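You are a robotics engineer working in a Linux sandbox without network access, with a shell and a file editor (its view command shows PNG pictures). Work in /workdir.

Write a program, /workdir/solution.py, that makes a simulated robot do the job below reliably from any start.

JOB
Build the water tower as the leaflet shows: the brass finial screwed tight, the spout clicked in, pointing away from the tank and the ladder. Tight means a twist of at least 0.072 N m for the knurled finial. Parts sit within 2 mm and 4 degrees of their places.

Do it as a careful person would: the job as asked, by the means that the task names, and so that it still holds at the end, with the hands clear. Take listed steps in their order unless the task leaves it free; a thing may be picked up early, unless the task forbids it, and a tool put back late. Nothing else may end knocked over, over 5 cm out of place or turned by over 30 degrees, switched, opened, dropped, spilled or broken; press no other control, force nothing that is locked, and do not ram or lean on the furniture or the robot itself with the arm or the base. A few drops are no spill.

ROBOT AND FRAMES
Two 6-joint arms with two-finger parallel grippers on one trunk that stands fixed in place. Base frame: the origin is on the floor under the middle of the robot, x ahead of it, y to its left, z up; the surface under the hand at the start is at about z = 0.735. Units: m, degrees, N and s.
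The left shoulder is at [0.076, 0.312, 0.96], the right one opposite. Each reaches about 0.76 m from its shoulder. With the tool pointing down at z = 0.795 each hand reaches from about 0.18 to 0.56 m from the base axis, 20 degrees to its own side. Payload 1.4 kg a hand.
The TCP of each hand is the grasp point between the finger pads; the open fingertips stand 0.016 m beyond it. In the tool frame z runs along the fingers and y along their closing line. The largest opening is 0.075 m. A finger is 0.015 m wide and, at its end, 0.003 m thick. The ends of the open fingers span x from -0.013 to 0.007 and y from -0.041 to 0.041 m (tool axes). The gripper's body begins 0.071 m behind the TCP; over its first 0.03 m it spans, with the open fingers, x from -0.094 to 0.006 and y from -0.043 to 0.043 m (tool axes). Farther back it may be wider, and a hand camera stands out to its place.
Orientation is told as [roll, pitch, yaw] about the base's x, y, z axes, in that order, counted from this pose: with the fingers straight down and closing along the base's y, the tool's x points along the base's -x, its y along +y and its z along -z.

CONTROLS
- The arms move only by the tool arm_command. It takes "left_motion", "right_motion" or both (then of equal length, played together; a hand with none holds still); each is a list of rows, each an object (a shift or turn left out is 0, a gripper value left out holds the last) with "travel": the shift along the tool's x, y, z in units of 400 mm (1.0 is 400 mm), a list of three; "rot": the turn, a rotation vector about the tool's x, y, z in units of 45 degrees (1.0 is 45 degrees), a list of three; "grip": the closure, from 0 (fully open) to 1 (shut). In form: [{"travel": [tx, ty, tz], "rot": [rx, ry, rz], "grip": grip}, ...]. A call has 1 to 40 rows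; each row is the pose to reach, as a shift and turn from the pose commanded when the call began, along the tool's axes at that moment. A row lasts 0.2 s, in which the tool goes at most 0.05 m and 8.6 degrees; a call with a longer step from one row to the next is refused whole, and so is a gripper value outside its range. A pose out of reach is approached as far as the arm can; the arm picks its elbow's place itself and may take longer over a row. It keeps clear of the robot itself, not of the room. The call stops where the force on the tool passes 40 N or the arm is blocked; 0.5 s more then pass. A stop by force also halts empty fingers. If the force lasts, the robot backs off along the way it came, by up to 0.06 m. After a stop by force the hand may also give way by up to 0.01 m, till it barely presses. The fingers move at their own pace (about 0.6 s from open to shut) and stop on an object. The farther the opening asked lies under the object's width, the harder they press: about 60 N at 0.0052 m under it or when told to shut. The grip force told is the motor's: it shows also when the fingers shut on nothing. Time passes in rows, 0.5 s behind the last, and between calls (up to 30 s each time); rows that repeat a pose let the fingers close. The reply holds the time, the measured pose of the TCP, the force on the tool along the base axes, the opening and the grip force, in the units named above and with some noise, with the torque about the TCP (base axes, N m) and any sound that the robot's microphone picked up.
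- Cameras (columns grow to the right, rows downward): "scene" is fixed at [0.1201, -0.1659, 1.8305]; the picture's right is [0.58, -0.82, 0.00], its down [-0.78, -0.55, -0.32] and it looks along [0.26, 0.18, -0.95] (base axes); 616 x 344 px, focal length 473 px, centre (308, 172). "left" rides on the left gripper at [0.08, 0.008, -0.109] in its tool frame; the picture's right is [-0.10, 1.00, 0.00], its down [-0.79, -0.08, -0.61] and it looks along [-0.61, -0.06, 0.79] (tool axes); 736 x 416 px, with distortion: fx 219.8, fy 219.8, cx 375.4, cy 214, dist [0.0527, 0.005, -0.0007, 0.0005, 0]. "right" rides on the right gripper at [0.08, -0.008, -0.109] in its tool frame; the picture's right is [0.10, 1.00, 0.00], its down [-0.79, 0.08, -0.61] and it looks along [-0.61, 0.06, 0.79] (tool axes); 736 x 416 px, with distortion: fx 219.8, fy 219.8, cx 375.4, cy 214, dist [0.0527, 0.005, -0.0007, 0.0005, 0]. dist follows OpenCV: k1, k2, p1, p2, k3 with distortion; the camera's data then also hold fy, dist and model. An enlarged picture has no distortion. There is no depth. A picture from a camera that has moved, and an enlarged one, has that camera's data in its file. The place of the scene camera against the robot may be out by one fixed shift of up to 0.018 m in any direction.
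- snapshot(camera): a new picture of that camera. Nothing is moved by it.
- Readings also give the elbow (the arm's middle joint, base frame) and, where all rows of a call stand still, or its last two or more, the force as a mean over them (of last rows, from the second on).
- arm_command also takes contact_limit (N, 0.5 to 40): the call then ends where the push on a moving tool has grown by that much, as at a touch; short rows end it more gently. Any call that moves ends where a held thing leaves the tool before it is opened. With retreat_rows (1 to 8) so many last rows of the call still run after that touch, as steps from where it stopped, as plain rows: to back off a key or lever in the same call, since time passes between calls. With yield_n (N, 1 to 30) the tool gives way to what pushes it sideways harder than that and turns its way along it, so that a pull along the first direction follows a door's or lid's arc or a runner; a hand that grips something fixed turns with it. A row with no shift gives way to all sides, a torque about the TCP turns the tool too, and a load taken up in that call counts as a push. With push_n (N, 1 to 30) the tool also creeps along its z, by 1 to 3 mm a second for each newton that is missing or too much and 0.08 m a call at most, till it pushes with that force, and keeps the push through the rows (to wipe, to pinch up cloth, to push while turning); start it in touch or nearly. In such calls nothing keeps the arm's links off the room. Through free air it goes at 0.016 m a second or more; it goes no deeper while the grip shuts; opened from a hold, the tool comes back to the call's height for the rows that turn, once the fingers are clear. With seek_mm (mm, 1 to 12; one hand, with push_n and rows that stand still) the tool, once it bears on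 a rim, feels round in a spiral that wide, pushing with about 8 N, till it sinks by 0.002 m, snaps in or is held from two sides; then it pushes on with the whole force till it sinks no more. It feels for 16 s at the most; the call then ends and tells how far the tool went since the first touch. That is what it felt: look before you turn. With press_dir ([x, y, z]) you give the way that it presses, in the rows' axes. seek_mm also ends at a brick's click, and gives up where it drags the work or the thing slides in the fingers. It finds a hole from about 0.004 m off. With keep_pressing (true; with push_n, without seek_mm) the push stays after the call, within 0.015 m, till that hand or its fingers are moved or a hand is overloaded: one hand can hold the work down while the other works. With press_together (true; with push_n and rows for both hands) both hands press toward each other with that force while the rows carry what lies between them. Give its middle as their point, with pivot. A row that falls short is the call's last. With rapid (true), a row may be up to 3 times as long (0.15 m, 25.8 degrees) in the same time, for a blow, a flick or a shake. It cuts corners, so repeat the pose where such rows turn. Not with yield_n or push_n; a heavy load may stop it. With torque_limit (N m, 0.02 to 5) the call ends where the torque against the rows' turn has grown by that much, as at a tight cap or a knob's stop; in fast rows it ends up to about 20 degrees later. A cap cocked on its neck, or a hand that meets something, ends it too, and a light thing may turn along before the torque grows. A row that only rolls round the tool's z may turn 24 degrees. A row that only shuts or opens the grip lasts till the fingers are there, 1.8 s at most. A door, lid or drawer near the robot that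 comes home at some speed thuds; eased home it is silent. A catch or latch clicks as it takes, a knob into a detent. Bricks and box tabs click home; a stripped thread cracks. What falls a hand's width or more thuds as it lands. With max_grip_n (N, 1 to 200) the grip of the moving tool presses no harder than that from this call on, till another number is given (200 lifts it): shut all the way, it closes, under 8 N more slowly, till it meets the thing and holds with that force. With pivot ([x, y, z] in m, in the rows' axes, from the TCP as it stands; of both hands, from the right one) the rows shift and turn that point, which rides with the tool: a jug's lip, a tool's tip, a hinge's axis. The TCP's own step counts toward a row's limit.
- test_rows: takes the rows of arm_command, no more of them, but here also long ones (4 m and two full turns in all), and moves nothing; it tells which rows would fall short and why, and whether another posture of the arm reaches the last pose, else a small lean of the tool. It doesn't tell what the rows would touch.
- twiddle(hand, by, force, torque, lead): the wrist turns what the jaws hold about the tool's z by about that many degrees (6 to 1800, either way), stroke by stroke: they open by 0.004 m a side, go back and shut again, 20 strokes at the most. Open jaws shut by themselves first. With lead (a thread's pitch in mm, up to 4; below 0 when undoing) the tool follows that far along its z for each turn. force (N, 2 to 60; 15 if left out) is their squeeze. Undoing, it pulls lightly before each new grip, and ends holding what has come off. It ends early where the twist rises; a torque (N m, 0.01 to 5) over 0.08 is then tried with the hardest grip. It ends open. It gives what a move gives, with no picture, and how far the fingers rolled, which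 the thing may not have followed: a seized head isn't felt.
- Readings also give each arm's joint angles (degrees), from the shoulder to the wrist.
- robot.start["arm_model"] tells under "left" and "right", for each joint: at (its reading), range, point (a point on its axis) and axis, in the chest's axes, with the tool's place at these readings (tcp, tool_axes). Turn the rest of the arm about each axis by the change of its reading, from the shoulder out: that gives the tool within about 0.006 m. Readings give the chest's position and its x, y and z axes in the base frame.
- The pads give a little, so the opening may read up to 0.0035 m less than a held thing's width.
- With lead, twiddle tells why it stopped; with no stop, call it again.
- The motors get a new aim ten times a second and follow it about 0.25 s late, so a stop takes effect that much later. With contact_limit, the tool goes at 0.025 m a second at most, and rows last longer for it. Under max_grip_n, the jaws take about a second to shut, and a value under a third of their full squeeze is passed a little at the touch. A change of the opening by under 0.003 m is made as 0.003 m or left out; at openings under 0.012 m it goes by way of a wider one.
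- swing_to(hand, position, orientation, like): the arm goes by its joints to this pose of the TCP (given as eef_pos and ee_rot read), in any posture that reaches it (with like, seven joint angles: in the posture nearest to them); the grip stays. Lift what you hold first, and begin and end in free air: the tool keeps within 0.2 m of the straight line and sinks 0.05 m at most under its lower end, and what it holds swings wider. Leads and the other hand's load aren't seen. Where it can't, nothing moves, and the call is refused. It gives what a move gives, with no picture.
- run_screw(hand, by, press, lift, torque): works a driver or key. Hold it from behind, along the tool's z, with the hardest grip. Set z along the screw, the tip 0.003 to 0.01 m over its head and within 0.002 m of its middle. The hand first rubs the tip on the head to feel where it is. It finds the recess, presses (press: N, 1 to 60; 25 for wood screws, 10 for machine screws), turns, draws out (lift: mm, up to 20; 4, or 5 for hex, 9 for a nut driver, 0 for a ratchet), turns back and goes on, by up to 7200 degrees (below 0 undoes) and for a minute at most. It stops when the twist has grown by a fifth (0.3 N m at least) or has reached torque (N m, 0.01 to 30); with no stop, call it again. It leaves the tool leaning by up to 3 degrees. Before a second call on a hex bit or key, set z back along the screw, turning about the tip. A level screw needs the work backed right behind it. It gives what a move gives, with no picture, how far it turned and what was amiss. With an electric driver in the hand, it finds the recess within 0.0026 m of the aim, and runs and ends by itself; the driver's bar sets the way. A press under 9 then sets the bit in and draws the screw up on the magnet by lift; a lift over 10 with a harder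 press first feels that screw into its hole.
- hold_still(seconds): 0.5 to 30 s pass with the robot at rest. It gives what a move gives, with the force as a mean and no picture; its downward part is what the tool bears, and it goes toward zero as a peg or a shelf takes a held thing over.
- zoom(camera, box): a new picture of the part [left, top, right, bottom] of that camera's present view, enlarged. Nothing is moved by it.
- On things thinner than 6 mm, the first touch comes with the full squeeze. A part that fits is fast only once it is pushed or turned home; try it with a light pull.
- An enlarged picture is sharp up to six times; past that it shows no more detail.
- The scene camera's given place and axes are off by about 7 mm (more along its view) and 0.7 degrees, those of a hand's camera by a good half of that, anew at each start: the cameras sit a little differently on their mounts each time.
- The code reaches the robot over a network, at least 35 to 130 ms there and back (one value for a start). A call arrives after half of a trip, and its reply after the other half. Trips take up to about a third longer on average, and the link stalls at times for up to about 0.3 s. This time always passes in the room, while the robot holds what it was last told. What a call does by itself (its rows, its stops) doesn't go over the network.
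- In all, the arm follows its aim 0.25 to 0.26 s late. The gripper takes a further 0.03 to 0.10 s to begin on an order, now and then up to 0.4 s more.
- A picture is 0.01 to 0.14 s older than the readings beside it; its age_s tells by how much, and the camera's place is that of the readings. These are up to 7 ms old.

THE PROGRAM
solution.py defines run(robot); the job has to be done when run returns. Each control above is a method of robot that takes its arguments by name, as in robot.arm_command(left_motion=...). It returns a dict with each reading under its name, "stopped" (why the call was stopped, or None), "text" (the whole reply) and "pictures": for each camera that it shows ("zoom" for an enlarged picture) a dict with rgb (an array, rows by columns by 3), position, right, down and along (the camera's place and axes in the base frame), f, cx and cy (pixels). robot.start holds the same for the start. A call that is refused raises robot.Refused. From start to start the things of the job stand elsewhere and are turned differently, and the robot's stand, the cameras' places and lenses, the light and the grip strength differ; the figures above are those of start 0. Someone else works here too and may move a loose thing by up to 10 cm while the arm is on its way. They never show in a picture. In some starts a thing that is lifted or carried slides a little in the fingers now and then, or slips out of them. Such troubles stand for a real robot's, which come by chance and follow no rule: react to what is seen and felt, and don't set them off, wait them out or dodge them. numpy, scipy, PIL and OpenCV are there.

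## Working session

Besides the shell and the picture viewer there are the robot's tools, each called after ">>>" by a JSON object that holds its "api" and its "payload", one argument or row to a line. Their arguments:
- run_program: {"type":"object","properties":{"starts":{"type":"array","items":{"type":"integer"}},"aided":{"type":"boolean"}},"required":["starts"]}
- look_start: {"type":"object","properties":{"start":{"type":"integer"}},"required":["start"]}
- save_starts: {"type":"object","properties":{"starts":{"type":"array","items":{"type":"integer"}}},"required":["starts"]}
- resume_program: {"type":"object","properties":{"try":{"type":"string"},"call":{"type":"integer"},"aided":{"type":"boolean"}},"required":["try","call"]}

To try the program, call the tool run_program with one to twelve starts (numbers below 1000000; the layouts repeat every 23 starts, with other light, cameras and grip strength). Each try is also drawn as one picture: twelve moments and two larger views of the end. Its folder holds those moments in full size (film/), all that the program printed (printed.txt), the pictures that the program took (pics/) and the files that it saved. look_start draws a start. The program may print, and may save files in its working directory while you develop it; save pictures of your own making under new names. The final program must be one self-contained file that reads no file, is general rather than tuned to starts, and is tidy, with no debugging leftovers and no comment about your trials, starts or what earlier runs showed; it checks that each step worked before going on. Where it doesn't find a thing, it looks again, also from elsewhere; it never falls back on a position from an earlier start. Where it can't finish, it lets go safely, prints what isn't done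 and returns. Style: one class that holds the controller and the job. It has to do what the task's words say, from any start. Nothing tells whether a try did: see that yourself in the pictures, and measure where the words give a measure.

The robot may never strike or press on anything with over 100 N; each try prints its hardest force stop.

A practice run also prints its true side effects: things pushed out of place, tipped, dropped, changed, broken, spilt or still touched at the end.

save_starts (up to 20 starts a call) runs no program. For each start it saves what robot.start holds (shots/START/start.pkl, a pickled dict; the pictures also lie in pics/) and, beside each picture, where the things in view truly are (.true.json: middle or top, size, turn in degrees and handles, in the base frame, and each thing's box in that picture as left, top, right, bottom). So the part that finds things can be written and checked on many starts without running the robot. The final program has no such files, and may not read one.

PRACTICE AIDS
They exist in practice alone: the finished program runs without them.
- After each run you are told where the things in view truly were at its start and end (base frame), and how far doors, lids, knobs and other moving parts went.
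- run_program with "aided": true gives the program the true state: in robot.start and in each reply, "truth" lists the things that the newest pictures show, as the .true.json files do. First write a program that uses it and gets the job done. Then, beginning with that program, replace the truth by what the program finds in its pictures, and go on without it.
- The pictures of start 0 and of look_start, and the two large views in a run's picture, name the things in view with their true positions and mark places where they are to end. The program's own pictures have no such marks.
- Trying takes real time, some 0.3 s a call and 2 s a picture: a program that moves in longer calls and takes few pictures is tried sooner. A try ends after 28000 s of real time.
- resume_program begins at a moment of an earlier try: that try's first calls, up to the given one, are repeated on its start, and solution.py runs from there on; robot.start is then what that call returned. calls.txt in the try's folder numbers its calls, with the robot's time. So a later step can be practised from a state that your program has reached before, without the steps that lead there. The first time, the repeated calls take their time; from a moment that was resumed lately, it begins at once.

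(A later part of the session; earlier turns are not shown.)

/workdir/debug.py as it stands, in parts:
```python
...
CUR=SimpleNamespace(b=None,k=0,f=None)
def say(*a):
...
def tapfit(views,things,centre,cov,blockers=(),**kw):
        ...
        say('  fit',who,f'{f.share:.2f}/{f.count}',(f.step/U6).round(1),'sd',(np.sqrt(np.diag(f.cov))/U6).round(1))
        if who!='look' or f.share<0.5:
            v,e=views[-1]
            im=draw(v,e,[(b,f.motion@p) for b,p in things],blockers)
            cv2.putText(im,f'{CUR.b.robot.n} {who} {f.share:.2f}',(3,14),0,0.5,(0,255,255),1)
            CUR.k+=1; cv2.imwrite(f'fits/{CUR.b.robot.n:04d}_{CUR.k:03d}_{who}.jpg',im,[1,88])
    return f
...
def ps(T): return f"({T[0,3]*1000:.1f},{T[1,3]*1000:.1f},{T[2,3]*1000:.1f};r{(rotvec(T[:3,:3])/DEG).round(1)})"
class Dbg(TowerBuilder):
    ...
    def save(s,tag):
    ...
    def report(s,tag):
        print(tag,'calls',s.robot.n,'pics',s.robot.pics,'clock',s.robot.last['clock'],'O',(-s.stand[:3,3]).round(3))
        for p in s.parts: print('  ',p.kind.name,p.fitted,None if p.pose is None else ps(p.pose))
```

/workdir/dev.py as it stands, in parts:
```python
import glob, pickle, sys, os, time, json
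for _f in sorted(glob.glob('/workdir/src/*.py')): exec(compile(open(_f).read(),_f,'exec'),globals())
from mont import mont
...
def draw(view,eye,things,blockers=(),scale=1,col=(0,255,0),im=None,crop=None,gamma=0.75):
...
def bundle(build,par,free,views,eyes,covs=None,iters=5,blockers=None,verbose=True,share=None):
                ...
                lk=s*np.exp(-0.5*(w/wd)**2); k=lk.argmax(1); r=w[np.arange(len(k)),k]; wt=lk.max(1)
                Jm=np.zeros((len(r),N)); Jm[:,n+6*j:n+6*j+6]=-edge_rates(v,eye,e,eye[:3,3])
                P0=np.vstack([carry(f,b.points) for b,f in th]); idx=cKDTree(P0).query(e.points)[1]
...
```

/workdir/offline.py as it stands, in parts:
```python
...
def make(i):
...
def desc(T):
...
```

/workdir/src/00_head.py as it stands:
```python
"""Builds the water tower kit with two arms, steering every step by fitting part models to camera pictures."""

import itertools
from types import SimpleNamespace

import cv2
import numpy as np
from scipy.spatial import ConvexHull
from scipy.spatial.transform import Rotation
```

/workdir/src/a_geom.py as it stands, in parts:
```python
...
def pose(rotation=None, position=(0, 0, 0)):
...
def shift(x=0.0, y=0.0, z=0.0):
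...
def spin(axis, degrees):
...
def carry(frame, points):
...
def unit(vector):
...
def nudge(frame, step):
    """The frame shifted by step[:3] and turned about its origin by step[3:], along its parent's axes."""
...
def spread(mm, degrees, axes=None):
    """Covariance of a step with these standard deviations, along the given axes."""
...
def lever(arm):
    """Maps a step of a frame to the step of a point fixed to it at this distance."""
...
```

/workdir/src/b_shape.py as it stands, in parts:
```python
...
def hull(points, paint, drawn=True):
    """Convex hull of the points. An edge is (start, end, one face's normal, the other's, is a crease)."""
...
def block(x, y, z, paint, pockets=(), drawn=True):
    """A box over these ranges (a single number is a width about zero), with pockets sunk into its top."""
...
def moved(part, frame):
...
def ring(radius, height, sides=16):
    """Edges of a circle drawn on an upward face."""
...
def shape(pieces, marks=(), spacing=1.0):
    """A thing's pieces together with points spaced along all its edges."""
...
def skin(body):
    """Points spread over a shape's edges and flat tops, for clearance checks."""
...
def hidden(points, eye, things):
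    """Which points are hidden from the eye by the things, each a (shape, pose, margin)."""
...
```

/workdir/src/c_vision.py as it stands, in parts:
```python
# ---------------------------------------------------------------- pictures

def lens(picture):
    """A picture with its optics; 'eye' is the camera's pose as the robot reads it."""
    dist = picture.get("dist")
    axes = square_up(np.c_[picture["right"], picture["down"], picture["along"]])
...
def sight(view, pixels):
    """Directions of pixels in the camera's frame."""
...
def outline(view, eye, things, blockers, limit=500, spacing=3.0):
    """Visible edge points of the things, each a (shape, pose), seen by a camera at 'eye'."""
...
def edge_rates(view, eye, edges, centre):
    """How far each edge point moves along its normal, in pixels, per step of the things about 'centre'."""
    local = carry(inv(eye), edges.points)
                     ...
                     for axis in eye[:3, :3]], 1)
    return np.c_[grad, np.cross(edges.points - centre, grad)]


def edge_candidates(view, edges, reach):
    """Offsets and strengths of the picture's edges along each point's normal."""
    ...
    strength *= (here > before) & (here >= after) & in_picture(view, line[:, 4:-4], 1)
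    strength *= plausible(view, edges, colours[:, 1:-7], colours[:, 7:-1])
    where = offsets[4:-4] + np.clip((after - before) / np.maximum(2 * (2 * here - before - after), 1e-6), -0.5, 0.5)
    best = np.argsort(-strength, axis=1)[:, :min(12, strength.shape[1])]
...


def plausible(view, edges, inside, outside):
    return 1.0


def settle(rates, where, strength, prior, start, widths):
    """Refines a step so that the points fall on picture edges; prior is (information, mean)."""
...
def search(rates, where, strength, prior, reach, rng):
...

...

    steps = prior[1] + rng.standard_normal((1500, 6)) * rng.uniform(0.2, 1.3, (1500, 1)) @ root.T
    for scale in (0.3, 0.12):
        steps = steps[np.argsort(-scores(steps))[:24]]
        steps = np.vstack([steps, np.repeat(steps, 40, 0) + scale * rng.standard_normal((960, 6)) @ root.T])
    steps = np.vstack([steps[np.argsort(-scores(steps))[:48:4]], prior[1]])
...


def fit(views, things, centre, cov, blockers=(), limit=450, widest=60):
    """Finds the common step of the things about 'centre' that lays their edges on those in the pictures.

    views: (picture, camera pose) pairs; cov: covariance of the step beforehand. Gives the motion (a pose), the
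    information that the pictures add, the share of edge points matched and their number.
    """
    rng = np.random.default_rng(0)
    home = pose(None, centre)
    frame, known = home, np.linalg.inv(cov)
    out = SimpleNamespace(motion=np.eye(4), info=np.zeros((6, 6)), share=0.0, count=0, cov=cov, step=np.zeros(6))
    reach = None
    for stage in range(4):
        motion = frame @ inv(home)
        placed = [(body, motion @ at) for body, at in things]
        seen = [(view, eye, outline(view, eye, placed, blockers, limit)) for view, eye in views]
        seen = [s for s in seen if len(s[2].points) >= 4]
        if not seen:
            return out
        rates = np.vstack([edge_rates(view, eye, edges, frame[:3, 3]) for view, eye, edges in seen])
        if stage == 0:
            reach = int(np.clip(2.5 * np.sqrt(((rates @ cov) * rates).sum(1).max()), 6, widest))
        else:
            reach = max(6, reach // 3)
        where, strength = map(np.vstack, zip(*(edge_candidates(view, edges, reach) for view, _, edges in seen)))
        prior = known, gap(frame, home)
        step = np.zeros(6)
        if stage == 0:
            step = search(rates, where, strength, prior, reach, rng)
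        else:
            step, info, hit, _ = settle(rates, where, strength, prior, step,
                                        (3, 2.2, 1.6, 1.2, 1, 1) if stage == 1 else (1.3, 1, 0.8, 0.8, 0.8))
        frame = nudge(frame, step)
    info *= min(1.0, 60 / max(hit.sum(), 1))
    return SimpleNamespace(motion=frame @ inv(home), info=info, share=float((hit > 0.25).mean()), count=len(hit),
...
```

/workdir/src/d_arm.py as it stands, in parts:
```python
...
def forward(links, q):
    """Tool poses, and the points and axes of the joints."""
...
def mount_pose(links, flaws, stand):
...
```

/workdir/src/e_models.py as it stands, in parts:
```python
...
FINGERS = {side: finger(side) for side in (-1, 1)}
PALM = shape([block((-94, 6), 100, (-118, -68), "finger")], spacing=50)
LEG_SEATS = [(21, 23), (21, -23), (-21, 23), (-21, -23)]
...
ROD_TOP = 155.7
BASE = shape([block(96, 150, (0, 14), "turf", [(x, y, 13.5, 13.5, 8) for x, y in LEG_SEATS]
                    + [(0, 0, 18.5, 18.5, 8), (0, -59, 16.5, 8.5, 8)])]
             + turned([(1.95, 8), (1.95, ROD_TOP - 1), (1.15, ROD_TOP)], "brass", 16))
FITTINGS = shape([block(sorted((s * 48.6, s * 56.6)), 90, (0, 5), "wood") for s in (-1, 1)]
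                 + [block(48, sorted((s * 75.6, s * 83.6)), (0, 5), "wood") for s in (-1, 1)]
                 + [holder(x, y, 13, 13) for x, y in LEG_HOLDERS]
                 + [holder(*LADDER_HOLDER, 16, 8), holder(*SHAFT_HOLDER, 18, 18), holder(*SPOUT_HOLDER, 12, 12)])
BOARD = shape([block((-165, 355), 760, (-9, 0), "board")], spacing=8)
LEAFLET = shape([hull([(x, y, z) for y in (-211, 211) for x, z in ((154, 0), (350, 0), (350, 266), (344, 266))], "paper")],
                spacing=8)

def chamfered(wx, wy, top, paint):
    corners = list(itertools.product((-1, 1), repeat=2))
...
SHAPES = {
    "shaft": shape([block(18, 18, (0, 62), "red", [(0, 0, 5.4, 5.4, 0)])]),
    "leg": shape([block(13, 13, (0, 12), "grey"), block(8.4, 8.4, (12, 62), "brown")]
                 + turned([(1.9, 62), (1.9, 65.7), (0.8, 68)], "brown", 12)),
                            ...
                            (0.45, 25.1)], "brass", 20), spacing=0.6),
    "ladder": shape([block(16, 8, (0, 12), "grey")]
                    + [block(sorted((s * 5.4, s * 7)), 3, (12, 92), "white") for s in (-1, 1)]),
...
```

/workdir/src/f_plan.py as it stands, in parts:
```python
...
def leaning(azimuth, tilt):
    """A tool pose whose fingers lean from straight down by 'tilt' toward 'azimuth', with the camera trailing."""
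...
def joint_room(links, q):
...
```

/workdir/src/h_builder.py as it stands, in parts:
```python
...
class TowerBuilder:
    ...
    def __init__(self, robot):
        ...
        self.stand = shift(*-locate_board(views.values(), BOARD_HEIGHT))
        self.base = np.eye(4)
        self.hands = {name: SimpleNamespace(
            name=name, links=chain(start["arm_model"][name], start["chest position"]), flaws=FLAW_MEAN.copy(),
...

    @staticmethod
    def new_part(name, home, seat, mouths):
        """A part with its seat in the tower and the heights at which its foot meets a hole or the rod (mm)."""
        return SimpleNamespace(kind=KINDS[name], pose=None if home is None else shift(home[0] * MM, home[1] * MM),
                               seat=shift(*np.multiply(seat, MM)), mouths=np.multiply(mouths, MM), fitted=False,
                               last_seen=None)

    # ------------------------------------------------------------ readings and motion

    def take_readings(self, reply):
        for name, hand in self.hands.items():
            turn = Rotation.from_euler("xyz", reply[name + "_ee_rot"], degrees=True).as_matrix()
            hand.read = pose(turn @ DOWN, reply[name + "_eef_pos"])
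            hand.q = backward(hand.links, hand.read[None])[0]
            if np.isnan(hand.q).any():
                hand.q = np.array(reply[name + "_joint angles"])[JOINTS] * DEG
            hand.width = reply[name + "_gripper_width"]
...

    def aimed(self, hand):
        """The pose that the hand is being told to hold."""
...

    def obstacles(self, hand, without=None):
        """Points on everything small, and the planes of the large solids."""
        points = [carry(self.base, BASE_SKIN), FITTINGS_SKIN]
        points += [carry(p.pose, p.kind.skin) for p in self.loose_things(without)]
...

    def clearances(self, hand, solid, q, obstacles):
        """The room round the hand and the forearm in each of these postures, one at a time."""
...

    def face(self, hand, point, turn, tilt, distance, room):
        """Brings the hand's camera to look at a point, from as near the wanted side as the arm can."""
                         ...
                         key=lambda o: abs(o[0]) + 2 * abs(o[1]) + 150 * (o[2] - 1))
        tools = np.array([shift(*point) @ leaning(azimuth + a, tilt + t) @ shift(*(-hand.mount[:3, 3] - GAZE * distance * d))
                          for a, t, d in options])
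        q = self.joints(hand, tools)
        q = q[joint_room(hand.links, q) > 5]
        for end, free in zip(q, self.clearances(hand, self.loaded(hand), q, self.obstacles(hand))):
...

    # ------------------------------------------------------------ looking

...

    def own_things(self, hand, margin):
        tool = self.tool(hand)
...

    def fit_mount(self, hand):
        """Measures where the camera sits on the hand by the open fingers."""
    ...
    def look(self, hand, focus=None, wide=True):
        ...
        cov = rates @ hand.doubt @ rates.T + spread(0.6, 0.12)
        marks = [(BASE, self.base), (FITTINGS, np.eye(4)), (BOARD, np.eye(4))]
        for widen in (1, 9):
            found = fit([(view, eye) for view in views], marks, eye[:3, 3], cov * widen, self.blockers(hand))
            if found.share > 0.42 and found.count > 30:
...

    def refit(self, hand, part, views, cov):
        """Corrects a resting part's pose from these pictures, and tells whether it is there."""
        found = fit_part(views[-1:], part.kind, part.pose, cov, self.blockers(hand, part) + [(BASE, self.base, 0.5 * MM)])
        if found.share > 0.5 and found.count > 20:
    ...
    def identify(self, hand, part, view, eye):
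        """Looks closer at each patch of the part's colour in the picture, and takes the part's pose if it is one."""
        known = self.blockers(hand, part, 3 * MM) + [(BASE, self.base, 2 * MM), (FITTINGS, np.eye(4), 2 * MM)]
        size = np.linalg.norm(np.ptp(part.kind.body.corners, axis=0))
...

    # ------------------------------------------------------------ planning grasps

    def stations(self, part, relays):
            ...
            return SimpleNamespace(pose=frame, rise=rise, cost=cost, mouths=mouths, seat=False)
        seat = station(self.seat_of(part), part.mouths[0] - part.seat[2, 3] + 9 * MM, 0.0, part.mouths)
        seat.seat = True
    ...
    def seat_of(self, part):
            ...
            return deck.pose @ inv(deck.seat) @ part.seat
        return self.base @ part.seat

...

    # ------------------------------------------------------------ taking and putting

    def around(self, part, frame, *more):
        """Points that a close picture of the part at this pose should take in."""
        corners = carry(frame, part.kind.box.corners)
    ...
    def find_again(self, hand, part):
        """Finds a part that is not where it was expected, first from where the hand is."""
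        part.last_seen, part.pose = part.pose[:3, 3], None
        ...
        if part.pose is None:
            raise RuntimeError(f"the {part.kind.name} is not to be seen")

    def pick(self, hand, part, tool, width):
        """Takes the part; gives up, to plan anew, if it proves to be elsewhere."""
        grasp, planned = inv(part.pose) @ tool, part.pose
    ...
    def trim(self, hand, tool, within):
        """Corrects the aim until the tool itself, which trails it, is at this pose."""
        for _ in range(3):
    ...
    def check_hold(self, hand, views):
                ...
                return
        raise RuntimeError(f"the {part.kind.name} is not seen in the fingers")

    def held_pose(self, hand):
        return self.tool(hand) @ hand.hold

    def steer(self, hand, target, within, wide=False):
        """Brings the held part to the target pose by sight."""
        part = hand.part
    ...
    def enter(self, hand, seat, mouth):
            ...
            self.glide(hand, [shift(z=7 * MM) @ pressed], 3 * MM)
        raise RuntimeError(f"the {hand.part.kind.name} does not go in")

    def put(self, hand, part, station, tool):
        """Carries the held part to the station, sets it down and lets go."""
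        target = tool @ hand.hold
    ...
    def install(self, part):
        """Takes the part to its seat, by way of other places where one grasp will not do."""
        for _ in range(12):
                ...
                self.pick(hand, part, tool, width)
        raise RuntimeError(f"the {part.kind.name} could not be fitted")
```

View /workdir/view/a.png

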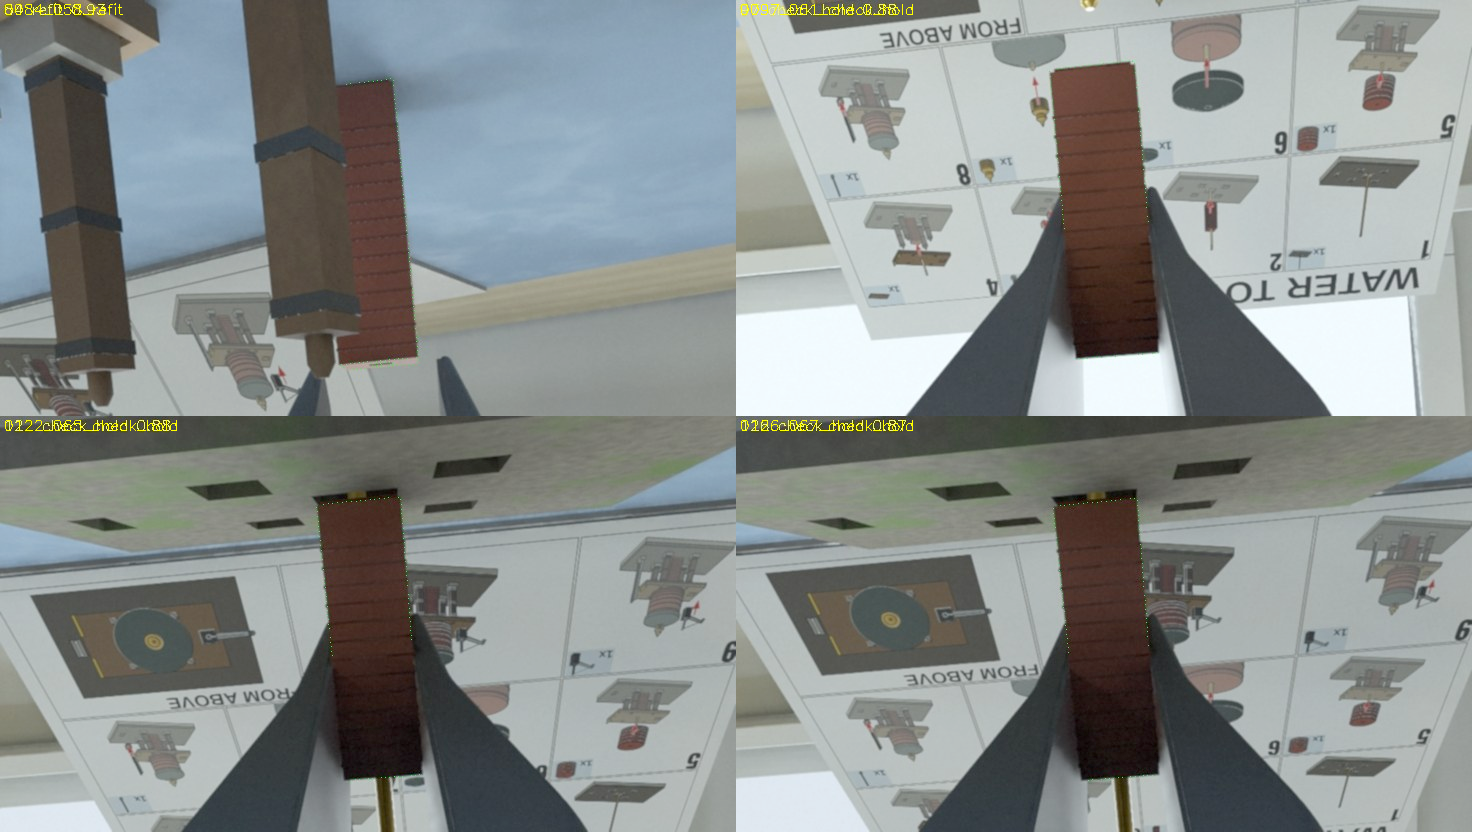

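```bash
cd /workdir && cp -r src src_bak1 && python3 - <<'E'
import re
s=open('src/h_builder.py').read()
i1=s.index('    # ------------------------------------------------------------ looking')
i2=s.index('    # ------------------------------------------------------------ planning grasps')
i3=s.index('    # ------------------------------------------------------------ taking and putting')
for n,t in (('h1_motion',s[:i1]),('h2_look',s[i1:i2]),('h3_plan',s[i2:i3]),('h4_handle',s[i3:])):
    t=t.replace('        self.base = np.eye(4)\n','').replace('carry(self.base, BASE_SKIN)','BASE_SKIN').replace('self.base @ part.seat','part.seat').replace('self.base','BOARD_FRAME')
    open(f'src/{n}.py','w').write(t.rstrip('\n')+'\n')
import os; os.remove('src/h_builder.py')
d=open('dev.py').read()
d=d.replace("for _f in sorted(glob.glob('/workdir/src/*.py')): exec(compile(open(_f).read(),_f,'exec'),globals())",
"from build import source\nimport linecache\n_S=source(); linecache.cache['<all>']=(len(_S),None,_S.splitlines(True),'<all>'); exec(compile(_S,'<all>','exec'),globals())")
open('dev.py','w').write(d)
open('build.py','w').write('''import glob,os
def source():
    out=''
    for f in sorted(glob.glob('/workdir/src/*.py')):
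        t=open(f).read().strip('\\n')+'\\n'
        out+=('' if not out else '\\n' if t.startswith(' ') or '00_head' in last else '\\n\\n')+t; last=f
    return out
if __name__=='__main__': open('/workdir/solution.py','w').write(source())
''')

# --- vision: edge bias as a nuisance parameter
v=open('src/c_vision.py').read()
v=v.replace('''    strength *= plausible(view, edges, colours[:, 1:-7], colours[:, 7:-1])\n''','')
v=v.replace('''def plausible(view, edges, inside, outside):
    return 1.0


''','')
v=v.replace('''    """How far each edge point moves along its normal, in pixels, per step of the things about 'centre'."""''',
'''    """How far each edge point moves along its normal, in pixels, per step about 'centre' and per pixel of swelling."""''')
v=v.replace("return np.c_[grad, np.cross(edges.points - centre, grad)]","return np.c_[grad, np.cross(edges.points - centre, grad), edges.rim]")
v=v.replace("rng.standard_normal((1500, 6))","rng.standard_normal((1500, 7))").replace("rng.standard_normal((960, 6))","rng.standard_normal((960, 7))")
a=v.index('def fit(views')
v=v[:a]+'''def fit(views, things, centre, cov, blockers=(), limit=450, widest=60):
    """Finds the common step of the things about 'centre' that lays their edges on those in the pictures.

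    views: (picture, camera pose) pairs; cov: covariance of the step beforehand. Outlines may look a little swollen
    or shrunk, which is fitted too. Gives the motion (a pose), the information that the pictures add, the share of
    edge points matched and their number.
    """
    rng = np.random.default_rng(0)
    frame = home = pose(None, centre)
    known = block_diag(np.linalg.inv(cov), SWELLING ** -2)
    for stage in range(4):
        placed = [(body, frame @ inv(home) @ at) for body, at in things]
        seen = [(view, eye, outline(view, eye, placed, blockers, limit)) for view, eye in views]
        seen = [s for s in seen if len(s[2].points) >= 4]
        if not seen:
            return SimpleNamespace(motion=np.eye(4), info=np.zeros((6, 6)), share=0.0, count=0, cov=cov,
                                   step=np.zeros(6), score=0.0)
        rates = np.vstack([edge_rates(view, eye, edges, frame[:3, 3]) for view, eye, edges in seen])
        scatter = np.sqrt(((rates[:, :6] @ cov) * rates[:, :6]).sum(1).max())
        reach = max(6, int(min(2.5 * scatter, widest)) // 3 ** stage)
        where, strength = map(np.vstack, zip(*(edge_candidates(view, edges, reach) for view, _, edges in seen)))
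        prior = known, np.r_[gap(frame, home), 0]
        if stage == 0:
            step = search(rates, where, strength, prior, reach, rng)
        else:
            step, info, hit, _ = settle(rates, where, strength, prior, np.zeros(7),
                                        (3, 2.2, 1.6, 1.2, 1, 1) if stage == 1 else (1.3, 1, 0.8, 0.8, 0.8))
        frame = nudge(frame, step[:6])
    info *= min(1.0, 60 / max(hit.sum(), 1))
    info = info[:6, :6] - np.outer(info[6, :6], info[6, :6]) / (info[6, 6] + known[6, 6])
    return SimpleNamespace(motion=frame @ inv(home), info=info, share=float((hit > 0.25).mean()), count=len(hit),
                           cov=np.linalg.inv(info + known[:6, :6]), step=gap(home, frame), score=float(hit.mean()))
'''
v=v.replace('''# ---------------------------------------------------------------- pictures
''','''# ---------------------------------------------------------------- pictures

SWELLING = 0.5

''')
open('src/c_vision.py','w').write(v)
h=open('src/00_head.py').read().replace('from scipy.spatial import ConvexHull','from scipy.linalg import block_diag\nfrom scipy.spatial import ConvexHull')
open('src/00_head.py','w').write(h)
d=open('dev.py').read().replace("-edge_rates(v,eye,e,eye[:3,3])","-edge_rates(v,eye,e,eye[:3,3])[:,:6]"); open('dev.py','w').write(d)

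m=open('src/e_models.py').read()
m=m.replace('''PALM = shape([block((-94, 6), 100, (-118, -68), "finger")], spacing=50)''','''PALM = shape([block((-94, 6), 100, (-118, -68), "finger"), block((-84, -5), 80, (-260, -118), "finger")], spacing=50)
BOARD_FRAME = np.eye(4)''')
a=m.index('def chamfered'); b=m.index('SHAPES')
m=m[:a]+'''def chamfered(wx, wy, top, paint, bore=None):
    """A box whose foot is eased all round, and that may have a square bore down its middle."""
    corners = list(itertools.product((-1, 1), repeat=2))
    out = hull([(a * (wx / 2 - 0.8), b * (wy / 2 - 0.8), 0) for a, b in corners]
               + [(a * wx / 2, b * wy / 2, z) for a, b in corners for z in (0.8, top)], paint)
    if bore:
        out.pockets.append(block(bore, bore, (-1, top + 1), paint, drawn=False).planes)
    return out


'''+m[b:]
m=m.replace('''shape([block(18, 18, (0, 62), "red", [(0, 0, 5.4, 5.4, 0)])])''','''shape([chamfered(18, 18, 62, "red", 5.4)], ring(2.7, 62))''')
m=m.replace('''block(13, 13, (0, 12), "grey")''','''chamfered(13, 13, 12, "grey")''').replace('''block(16, 8, (0, 12), "grey")''','''chamfered(16, 8, 12, "grey")''')
open('src/e_models.py','w').write(m)

t=open('src/h1_motion.py').read()
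a=t.index('    def obstacles'); b=t.index('    def clearances')
t=t[:a]+'''    def arm_space(self, hand, q):
        """Planes of the solids that the hand and its forearm take up in this posture."""
        joints = carry(mount_pose(hand.links, hand.flaws, self.stand), forward(hand.links, q)[1][0])
        forearm = hull([joints[k] / MM + 55 * sign * axis for k in (2, 3) for sign in (-1, 1) for axis in np.eye(3)],
                       "any", drawn=False)
        return [moved(HAND_SPACE, self.tools(hand, q)[0]).planes, forearm.planes]

    def obstacles(self, hand, without=None):
        """Points on everything small, and the planes of the large solids."""
        points = [BASE_SKIN, FITTINGS_SKIN] + [carry(p.pose, p.kind.skin) for p in self.loose_things(without)]
        walls = [BOARD.pieces[0].planes, np.array([[0, 0, 1, 9 * MM]]), LEAFLET.pieces[0].planes,
                 moved(PEDESTAL, self.stand).planes] + [solid.planes for solid in CLUTTER]
        if hand is not None:
            other = self.other(hand)
            walls += self.arm_space(other, other.q)
            points += [carry(self.held_pose(other), other.part.kind.skin)] if other.part else []
        return np.vstack(points), walls

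'''+t[b:]
t=t.replace('''    def aimed(self, hand):''','''    def held_pose(self, hand):
        return self.tool(hand) @ hand.hold

    def aimed(self, hand):''')
t=t.replace('''    def face(self, hand, point, turn, tilt, distance, room):''','''    @staticmethod
    def gazing(hand, point, azimuth, tilt, distance):
        """The tool pose whose camera looks at the point from this far, past the fingers."""
        return shift(*point) @ leaning(azimuth, tilt) @ shift(*(-hand.mount[:3, 3] - GAZE * distance))

    def face(self, hand, point, turn, tilt, distance, room):''')
t=t.replace('''        tools = np.array([shift(*point) @ leaning(azimuth + a, tilt + t) @ shift(*(-hand.mount[:3, 3] - GAZE * distance * d))
                          for a, t, d in options])
        q = self.joints(hand, tools)
''','''        q = self.joints(hand, [self.gazing(hand, point, azimuth + a, tilt + t, distance * d) for a, t, d in options])
''')
t+='''
    def post(self, worker, frames):
        """Joint angles from which the other hand's camera best sees, from the side, the held part's foot at these poses."""
        hand, part = self.other(worker), worker.part
        tools = [frame @ inv(worker.hold) for frame in frames]
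        middle = np.mean([frame[:3, 3] for frame in frames], axis=0)
        options = np.array(list(itertools.product(range(-150, 160, 10), (10, 20, 30, 40, 50), (0.24, 0.28, 0.33))))
        posts = np.array([self.gazing(hand, middle, *option) for option in options])
        q = self.joints(hand, posts)
        usable = joint_room(hand.links, q) > 5
        options, q, eyes = options[usable], q[usable], (posts[usable] @ hand.mount)[:, :3, 3]
        foot = part.kind.skin[part.kind.skin[:, 2] < 14 * MM][::3]
        standing = [(BASE, BOARD_FRAME, 0.0)] + [(p.kind.body, p.pose, 2 * MM) for p in self.loose_things()]
        own_sight = unit(frames[0][:3, 3] - (tools[0] @ worker.mount)[:3, 3])
        cost = 3 * (unit(frames[0][:3, 3] - eyes) @ own_sight) ** 2 + 0.01 * np.abs(options[:, 1] - 35) + 5 * options[:, 2]
        for frame, tool in zip(frames, tools):
            things = standing + self.hand_things(tool, worker.width, 1 * MM)
            cost += [3 / len(frames) * hidden(carry(frame, foot), eye, things).mean() for eye in eyes]
        points, walls = self.obstacles(hand)
        for tool in tools + [backed_off(tools[-1], HOVER), shift(z=20 * MM) @ tools[0]]:
            posture = self.joints(worker, tool)
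            walls += [] if np.isnan(posture).any() else self.arm_space(worker, posture)
        q = q[np.argsort(cost)]
        rooms = self.clearances(hand, self.loaded(hand), q, (points, walls))
        return next((end for end, room in zip(q, rooms) if room > 15 * MM), None)
'''
open('src/h1_motion.py','w').write(t)

t=open('src/h2_look.py').read()
a=t.index('    def own_things'); b=t.index('    def fit_mount')
t=t[:a]+'''    @staticmethod
    def hand_things(tool, width, margin):
        return [(FINGERS[s], tool @ shift(y=s * width / 2), margin) for s in (-1, 1)] + [(PALM, tool, 4 * MM)]

    def blockers(self, without=(), margin=1 * MM):
        """What may hide things from a camera, apart from the base and the parts named."""
        things = [(LEAFLET, BOARD_FRAME, 2 * MM)]
        poses = {id(part): part.pose for part in self.parts}
        for hand in self.hands.values():
            things += self.hand_things(self.tool(hand), hand.width, margin)
            poses.update({id(hand.part): self.held_pose(hand)} if hand.part else {})
        for part in without:
            poses[id(part)] = None
        return things + [(part.kind.body, poses[id(part)], margin) for part in self.parts if poses[id(part)] is not None]

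'''+t[b:]
t=t.replace("self.blockers(hand, part) + [(BASE, BOARD_FRAME, 0.5 * MM)]","self.blockers([part]) + [(BASE, BOARD_FRAME, 0.5 * MM)]").replace("self.blockers(hand, part, 3 * MM)","self.blockers([part], 3 * MM)").replace("self.blockers(hand)","self.blockers()")
t=t.replace("(FITTINGS, np.eye(4)","(FITTINGS, BOARD_FRAME").replace("(BOARD, np.eye(4))","(BOARD, BOARD_FRAME)")
t=t.replace('''    def refit(self, hand, part, views, cov):
        """Corrects a resting part's pose from these pictures, and tells whether it is there."""
        found = fit_part(views[-1:], part.kind''','''    def register(self, hand, focus, at_tower):
        """Takes a close picture and places the hand by the tower or the holders in it.

        Gives the picture with its camera's pose, and the doubt left about the hand, as a step about the tool.
        """
        view, eye, centre = self.picture(hand, focus), self.tool(hand) @ hand.mount, self.tool(hand)[:3, 3]
        fitted = [part for part in self.parts if part.fitted and at_tower]
        marks = [(BASE if at_tower else FITTINGS, BOARD_FRAME)] + [(part.kind.body, part.pose) for part in fitted]
        about = lever(centre - focus.mean(0))
        cov = about @ spread(0.9, (0.25, 0.25, 0.45)) @ about.T
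        for widen in (1, 16):
            found = fit([(view, eye)], marks, centre, cov * widen, self.blockers(fitted))
            if found.share > 0.45 and found.count > 25:
                hand.drift = inv(found.motion) @ hand.drift
                return (view, self.tool(hand) @ hand.mount), found.cov
            if found.count < 150:
                break
        return (view, eye), cov

    def refit(self, part, views, cov):
        """Corrects a resting part's pose from these pictures, and tells whether it is there."""
        found = fit_part(views, part.kind''')
open('src/h2_look.py','w').write(t)
E
cat > src/h4_handle.py <<'E'
    # ------------------------------------------------------------ taking and putting

    @staticmethod
    def around(part, frame, *more):
        """Points that a close picture of the part at this pose should take in."""
        corners = carry(frame, part.kind.box.corners)
        return np.vstack([corners + 8 * MM * sign * axis for sign in (-1, 1) for axis in np.eye(3)] + list(more))

    def find_again(self, hand, part):
        """Finds a part that is not where it was expected, first from where the hand is."""
        part.last_seen, part.pose = part.pose[:3, 3], None
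        (view, eye), = self.look(hand)
        self.identify(hand, part, view, eye)
        self.search([part])
        if part.pose is None:
            raise RuntimeError(f"the {part.kind.name} is not to be seen")

    def trim(self, hand, tool, within):
        """Corrects the aim until the tool itself, which trails it, is at this pose."""
        for gain in (0.9, 0.7, 0.6, 0.6):
            error = gap(self.tool(hand), tool)
            if np.linalg.norm(error[:3] * (1, 1, 0.7)) < within and np.linalg.norm(error[3:]) < 0.8 * DEG:
                break
            self.glide(hand, [nudge(self.aimed(hand), gain * error)], 3 * MM)

    def pick(self, hand, part, station, tool, width):
        """Takes the part; gives up, to plan anew, if it proves to be elsewhere."""
        grasp, planned = inv(part.pose) @ tool, part.pose
        self.park(self.other(hand))
        self.set_jaws(hand, opening_for(width))
        self.go(hand, backed_off(tool, HOVER))
        views = self.look(hand, self.around(part, part.pose))
        if not self.refit(part, views[-1:], spread((2.5, 2.5, 0.6), (0.7, 0.7, 4))):
            return self.find_again(hand, part)
        part.pose = least_spun(part.kind, part.pose, planned)
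        moved_by = gap(planned, part.pose)
        if np.linalg.norm(moved_by[:3]) > 4 * MM or np.linalg.norm(moved_by[3:]) > 5 * DEG:
            return
        tool = part.pose @ grasp
        self.glide(hand, [backed_off(tool, 15 * MM)])
        self.glide(hand, [shift(z=1 * MM) @ tool], 4 * MM)
        views = self.look(hand, self.around(part, part.pose), wide=False)
        if not self.refit(part, views, spread((0.8, 0.8, 0.4), (0.3, 0.3, 1.5))):
            self.glide(hand, [backed_off(tool, HOVER)])
            return self.find_again(hand, part)
        part.pose = least_spun(part.kind, part.pose, planned)
        self.trim(hand, part.pose @ grasp, 0.9 * MM)
        tool = self.tool(hand)
        self.set_jaws(hand, 0.0)
        if not width - 4.5 * MM < hand.width < width + 2 * MM:
            self.set_jaws(hand, opening_for(width))
            self.glide(hand, [backed_off(tool, HOVER)])
            return self.find_again(hand, part)
        # The pads square and centre the part; only its place along them depends on where the tool came to rest.
        hand.part, hand.span = part, width
        hand.hold = nudge(inv(grasp), gap(inv(grasp), inv(tool) @ part.pose) * (1, 0, 1, 0, 1, 0))
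        raised = shift(z=station.rise) @ self.aimed(hand)
        self.glide(hand, [raised], 4 * MM)
        self.check_hold(hand, self.look(hand, self.around(part, self.held_pose(hand)), wide=False)[-1])
        self.glide(hand, [backed_off(raised, standoff(station))])

    def check_hold(self, hand, view, always=False):
        """Sees in the hand's own picture whether the part has slid in the fingers; gives the doubt that is left."""
        part, tool = hand.part, self.tool(hand)
        found = fit([view], [(part.kind.body, self.held_pose(hand))], tool[:3, 3],
                    spread((3, 0.4, 3), (0.7, 6, 0.7), tool[:3, :3]),
                    self.blockers([part]) + [(BASE, BOARD_FRAME, 0.0)], limit=320)
        if found.share < 0.5:
            raise RuntimeError(f"the {part.kind.name} is not seen in the fingers")
        doubt = 2 * found.cov + spread(0.25, 0.4)
        if always or found.step @ np.linalg.solve(doubt, found.step) > 16:
            hand.hold = inv(tool) @ found.motion @ tool @ hand.hold
        return doubt

    def watch(self, worker, frames, at_tower):
        """Posts the free hand's camera beside the work, where the arms leave room for it."""
        hand, end = self.other(worker), self.post(worker, frames)
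        if end is not None:
            self.set_jaws(hand, WIDEST)
            self.travel(hand, end)
            self.look(hand)
            if at_tower:
                self.register(hand, BASE.corners, at_tower)

    def measure(self, hand, target, at_tower):
        """Measures the held part against its target with the hand's own camera and the one that watches."""
        part, watcher = hand.part, self.other(hand)
        focus = self.around(part, self.held_pose(hand), carry(target, part.kind.box.corners * (1.5, 1.5, 0)) - 22 * MM * EZ)
        view, hand_doubt = self.register(hand, focus, at_tower)
        doubt = hand_doubt + self.check_hold(hand, view, always=not watcher.parked)
        if not watcher.parked:
            view, _ = self.register(watcher, focus, at_tower)
            frame, centre = self.held_pose(hand), pose(None, self.tool(hand)[:3, 3])
            found = fit([view], [(part.kind.body, frame)], centre[:3, 3], doubt,
                        self.blockers([part]) + [(BASE, BOARD_FRAME, 0.0)], limit=320)
            if found.share > 0.45 and found.count > 20:
                hand.drift = nudge(centre, hand_doubt @ np.linalg.solve(doubt, found.step)) @ inv(centre) @ hand.drift
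                hand.hold = inv(self.tool(hand)) @ found.motion @ frame

    def steer(self, hand, target, at_tower):
        """Brings the held part to the target pose by sight."""
        for _ in range(3):
            self.measure(hand, target, at_tower)
            target = least_spun(hand.part.kind, target, self.held_pose(hand))
            error = gap(self.held_pose(hand), target)
            self.trim(hand, target @ inv(hand.hold), 0.55 * MM)
            if np.linalg.norm(error[:3]) < 2.5 * MM and np.linalg.norm(error[3:]) < 1.5 * DEG:
                break
        return target

    def lower(self, hand, height, step=1.5 * MM):
        """Aims the held part's foot straight down, or up, at this height, and tells how far above that it stays."""
        aim = self.aimed(hand)
        self.glide(hand, [shift(z=height - (aim @ hand.hold)[2, 3]) @ aim], step)
        return self.held_pose(hand)[2, 3] - height

    def feel_in(self, hand, mouth, stirs):
        """Lowers the held part through a mouth; where it bears on the rim, stirs it by these (mm, degrees)."""
        for radius, twist in ((0, 0), *stirs):
            if radius or twist:
                self.lower(hand, mouth - 3 * MM)
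                aim = self.aimed(hand) @ hand.hold
                ring_ = [shift(radius * MM * np.cos(t), radius * MM * np.sin(t)) @ aim @ spin(EZ, twist * np.sin(2 * t))
                         for t in np.linspace(0, 2 * np.pi, 13)]
                self.glide(hand, [frame @ inv(hand.hold) for frame in ring_ + [aim]], 1.5 * MM)
            if self.lower(hand, mouth - 6 * MM) < 2.5 * MM:
                return True
        return False

    def enter(self, hand, station, target):
        """Steers the held part's foot into its first mouth, and feels it through the others, where the rod guides it."""
        mouth = station.mouths[0]
        for attempt in range(4):
            above = self.steer(hand, shift(z=mouth + 3 * MM - target[2, 3]) @ target, station.seat)
            on_rod = mouth > (ROD_TOP - 1) * MM
            if self.feel_in(hand, mouth, () if on_rod and attempt < 2 else ((1.5, 1), (2.5, 2))):
                break
            self.lower(hand, mouth + 3 * MM, 3 * MM)
        else:
            raise RuntimeError(f"the {hand.part.kind.name} does not go in")
        target = shift(z=target[2, 3] - above[2, 3]) @ above
        for mouth in station.mouths[1:]:
            self.lower(hand, mouth + 3 * MM, 6 * MM)
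            self.trim(hand, shift(z=mouth + 3 * MM - target[2, 3]) @ target @ inv(hand.hold), 0.9 * MM)
            if not self.feel_in(hand, mouth, ((1, 2), (2, 4))):
                raise RuntimeError(f"the {hand.part.kind.name} does not go down")
        return target

    def put(self, hand, part, station, tool):
        """Carries the held part to the station, sets it down and lets go."""
        target, hold = tool @ hand.hold, hand.hold
        self.go(hand, backed_off(shift(z=station.rise) @ tool, standoff(station)))
        self.check_hold(hand, self.look(hand, self.around(part, self.held_pose(hand)))[-1])
        slid = gap(hold, hand.hold)
        if np.linalg.norm(slid[:3]) > 4 * MM or np.linalg.norm(slid[3:]) > 5 * DEG:
            return
        if len(station.mouths):
            self.watch(hand, [shift(z=station.mouths[0] + 3 * MM - target[2, 3]) @ target, target], station.seat)
        self.glide(hand, [shift(z=station.rise) @ target @ inv(hand.hold)])
        if len(station.mouths):
            self.lower(hand, station.mouths[0] + 4 * MM, 4 * MM)
            target = self.enter(hand, station, target)
        else:
            self.lower(hand, target[2, 3] + 4 * MM, 4 * MM)
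            self.steer(hand, shift(z=3 * MM) @ target, False)
        if self.held_pose(hand)[2, 3] > target[2, 3] + 4 * MM:
            self.lower(hand, target[2, 3] + 3 * MM, 6 * MM)
        self.lower(hand, target[2, 3] - 1.5 * MM)
        self.release(hand, target)
        self.inspect(hand, part, station, target)

    def release(self, hand, frame):
        hand.part.pose, tool = frame, self.tool(hand)
        self.set_jaws(hand, opening_for(hand.span))
        hand.part = None
        self.glide(hand, [backed_off(tool, 15 * MM)], 5 * MM)
        self.glide(hand, [backed_off(tool, HOVER)])

    def inspect(self, hand, part, station, target):
        """Sees where the part has come to rest, and whether that is its seat."""
        focus = self.around(part, target, carry(target, part.kind.box.corners * (1.5, 1.5, 0)) - 22 * MM * EZ)
        views = [self.register(h, focus, station.seat)[0] for h in self.hands.values() if not h.parked]
        if not self.refit(part, views, spread((1.5, 1.5, 3), (2, 2, 3))):
            return self.find_again(hand, part)
        part.pose = least_spun(part.kind, part.pose, target)
        error = gap(part.pose, target)
        part.fitted = station.seat and np.linalg.norm(error[:3]) < 1.8 * MM and np.linalg.norm(error[3:]) < 3 * DEG

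    def install(self, part):
        """Takes the part to its seat, by way of other places where one grasp will not do."""
        for _ in range(12):
            if part.fitted:
                return
            hand, station, tool, width = self.plan(part)
            if hand.part:
                self.put(hand, part, station, tool)
            else:
                self.pick(hand, part, station, tool, width)
        raise RuntimeError(f"the {part.kind.name} could not be fitted")
E
cat > t17.py <<'E'
from offline import *
for i in eval(sys.argv[1]):
    b=make(i); out=''
    for p in b.parts[:8]:
        t=time.time()
        try:
          for k in range(5):
            h,st,T,w=b.plan(p); h.part=p; h.hold=inv(T)@p.pose; h.span=w; h.width=w
            h2,st,T2,w=b.plan(p)
            if st.seat:
                tg=T2@h.hold; q0=h.q; h.q=b.joints(h,backed_off(shift(z=st.rise)@T2,standoff(st)))[0]; t1=time.time()
                e=b.post(h,[shift(z=st.mouths[0]+3*MM-tg[2,3])@tg,tg]); h.q=q0
                out+=f" | {p.kind.name} x{k+1} {h.name[0]}:{desc(T2)} obs {None if e is None else desc(b.tools(b.other(h),e)[0])} {t1-t:.0f}+{time.time()-t1:.0f}s"
            h.part=None; p.pose=T2@h.hold; h.width=0.075
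            if st.seat: break
        except RuntimeError as e: out+=f' | {p.kind.name} FAIL {e}'; p.pose=p.seat
        for h in b.hands.values(): h.part=None
        p.fitted=True
    print(i,-b.stand[:2,3].round(3),out,flush=True)
E
(python3 t17.py "[0,1,2]" > /tmp/a.txt 2>&1 & python3 t17.py "[3,4,5]" > /tmp/b.txt 2>&1; wait); cat /tmp/a.txt /tmp/b.txt
```

```text
0 [ 0.415 -0.12 ]  | shaft x1 r:az-0/t55 obs az-90/t50 1+0s | leg x1 l:az-90/t45 obs az0/t40 4+1s | leg x1 r:az90/t45 obs az0/t40 3+0s | leg x1 l:az0/t50 obs az90/t50 3+1s | leg x1 l:az-0/t55 obs az80/t50 3+1s | deck x1 r:az90/t20 obs az0/t50 0+0s | tank x1 r:az30/t30 obs az-60/t50 4+0s | roof x1 r:az15/t20 obs az-90/t50 2+0s
1 [ 0.465 -0.07 ]  | shaft x1 r:az-0/t60 obs az-90/t50 1+0s | leg x1 l:az-90/t45 obs az-0/t40 3+1s | leg x1 r:az90/t55 obs az0/t40 2+0s | leg x1 l:az0/t50 obs az90/t50 1+1s | leg x1 l:az0/t45 obs az90/t40 2+1s | deck x1 r:az90/t20 obs az-10/t50 0+0s | tank x1 r:az30/t30 obs az-60/t50 2+0s | roof x1 r:az15/t20 obs az-80/t50 2+0s
2 [ 0.515 -0.12 ]  | shaft x1 r:az-0/t55 obs az-90/t50 1+0s | leg x1 l:az-90/t50 obs az-0/t40 2+0s | leg x1 r:az90/t55 obs az0/t50 1+0s | leg x1 l:az0/t55 obs az90/t50 1+1s | leg x1 l:az-0/t55 obs az80/t50 1+1s | deck x1 r:az-90/t-20 obs az-90/t50 0+0s | tank x1 r:az30/t40 obs az-60/t50 2+0s | roof x1 r:az15/t30 obs az-80/t50 1+0s
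3 [ 0.515 -0.02 ]  | shaft x1 r:az-0/t60 obs az-90/t50 1+0s | leg x1 l:az-90/t45 obs az-0/t40 2+1s | leg x2 r:az90/t55 obs az0/t50 27+0s | leg x1 l:az0/t50 obs az90/t50 1+0s | leg x1 l:az0/t45 obs az90/t40 2+1s | deck x2 r:az90/t40 obs az-10/t50 3+0s | tank x1 r:az30/t50 obs az-60/t50 1+0s | roof x1 r:az30/t30 obs az-60/t50 1+0s
4 [ 0.465 -0.12 ]  | shaft x1 l:az-0/t60 obs az90/t50 1+0s | leg x1 l:az-90/t45 obs az0/t40 2+1s | leg x1 r:az90/t55 obs az0/t40 1+0s | leg x1 l:az-90/t55 obs az0/t40 2+1s | leg x1 l:az-0/t55 obs az80/t50 2+1s | deck x1 r:az90/t20 obs az-10/t50 0+0s | tank x1 r:az15/t30 obs az-70/t50 2+0s | roof x1 r:az30/t20 obs az-60/t50 1+0s
5 [ 0.415 -0.02 ]  | shaft x1 l:az-0/t55 obs az90/t50 1+0s | leg x1 l:az-90/t45 obs az0/t40 2+1s | leg x1 r:az90/t60 obs az-0/t40 2+0s | leg x1 l:az0/t50 obs az90/t50 2+1s | leg x1 l:az0/t45 obs az90/t40 1+1s | deck x2 r:az90/t20 obs az0/t50 2+0s | tank x1 r:az30/t30 obs az-60/t50 2+0s | roof x1 r:az30/t20 obs az-70/t50 1+0s
```

```bash
cd /workdir && rm -f resume.pkl && cat > solution.py <<'E'
import sys; sys.path.insert(0,'/workdir')
from debug import *
def run(robot):
    b=Dbg(robot)
    try:
        b.survey()
        for p in b.parts[:8]: b.install(p)
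        b.save('end')
    except RuntimeError as e:
        b.save('fail'); print('FAIL',e); say('FAIL',traceback.format_exc())
    b.report('end')
E
python3 - <<'E'
s=open('/workdir/debug.py').read()
s=s.replace("if who!='look' or f.share<0.5:","if who not in('look','identify') or (who=='look')==(f.share<0.5):")
s=s.replace("""            v,e=views[-1]
            im=draw(v,e,[(b,f.motion@p) for b,p in things],blockers)
            cv2.putText(im,f'{CUR.b.robot.n} {who} {f.share:.2f}',(3,14),0,0.5,(0,255,255),1)
            CUR.k+=1; cv2.imwrite(f'fits/{CUR.b.robot.n:04d}_{CUR.k:03d}_{who}.jpg',im,[1,88])""",
"""          for v,e in views:
            im=draw(v,e,[(b,f.motion@p) for b,p in things],blockers)
            cv2.putText(im,f'{f.share:.2f}',(3,34),0,0.5,(0,255,255),1)
            CUR.k+=1; cv2.imwrite(f'fits/{CUR.b.robot.n:04d}_{CUR.k:03d}_{who}.jpg',im,[1,88])""")
s=s.replace("for p in s.parts: print('  ',p.kind.name,p.fitted,None if p.pose is None else ps(p.pose))","print(' '.join(f'{p.kind.name}'+('*' if p.fitted else '')+('?' if p.pose is None else ps(p.pose)) for p in s.parts))")
open('/workdir/debug.py','w').write(s)
E
```

```text
(no output)
```

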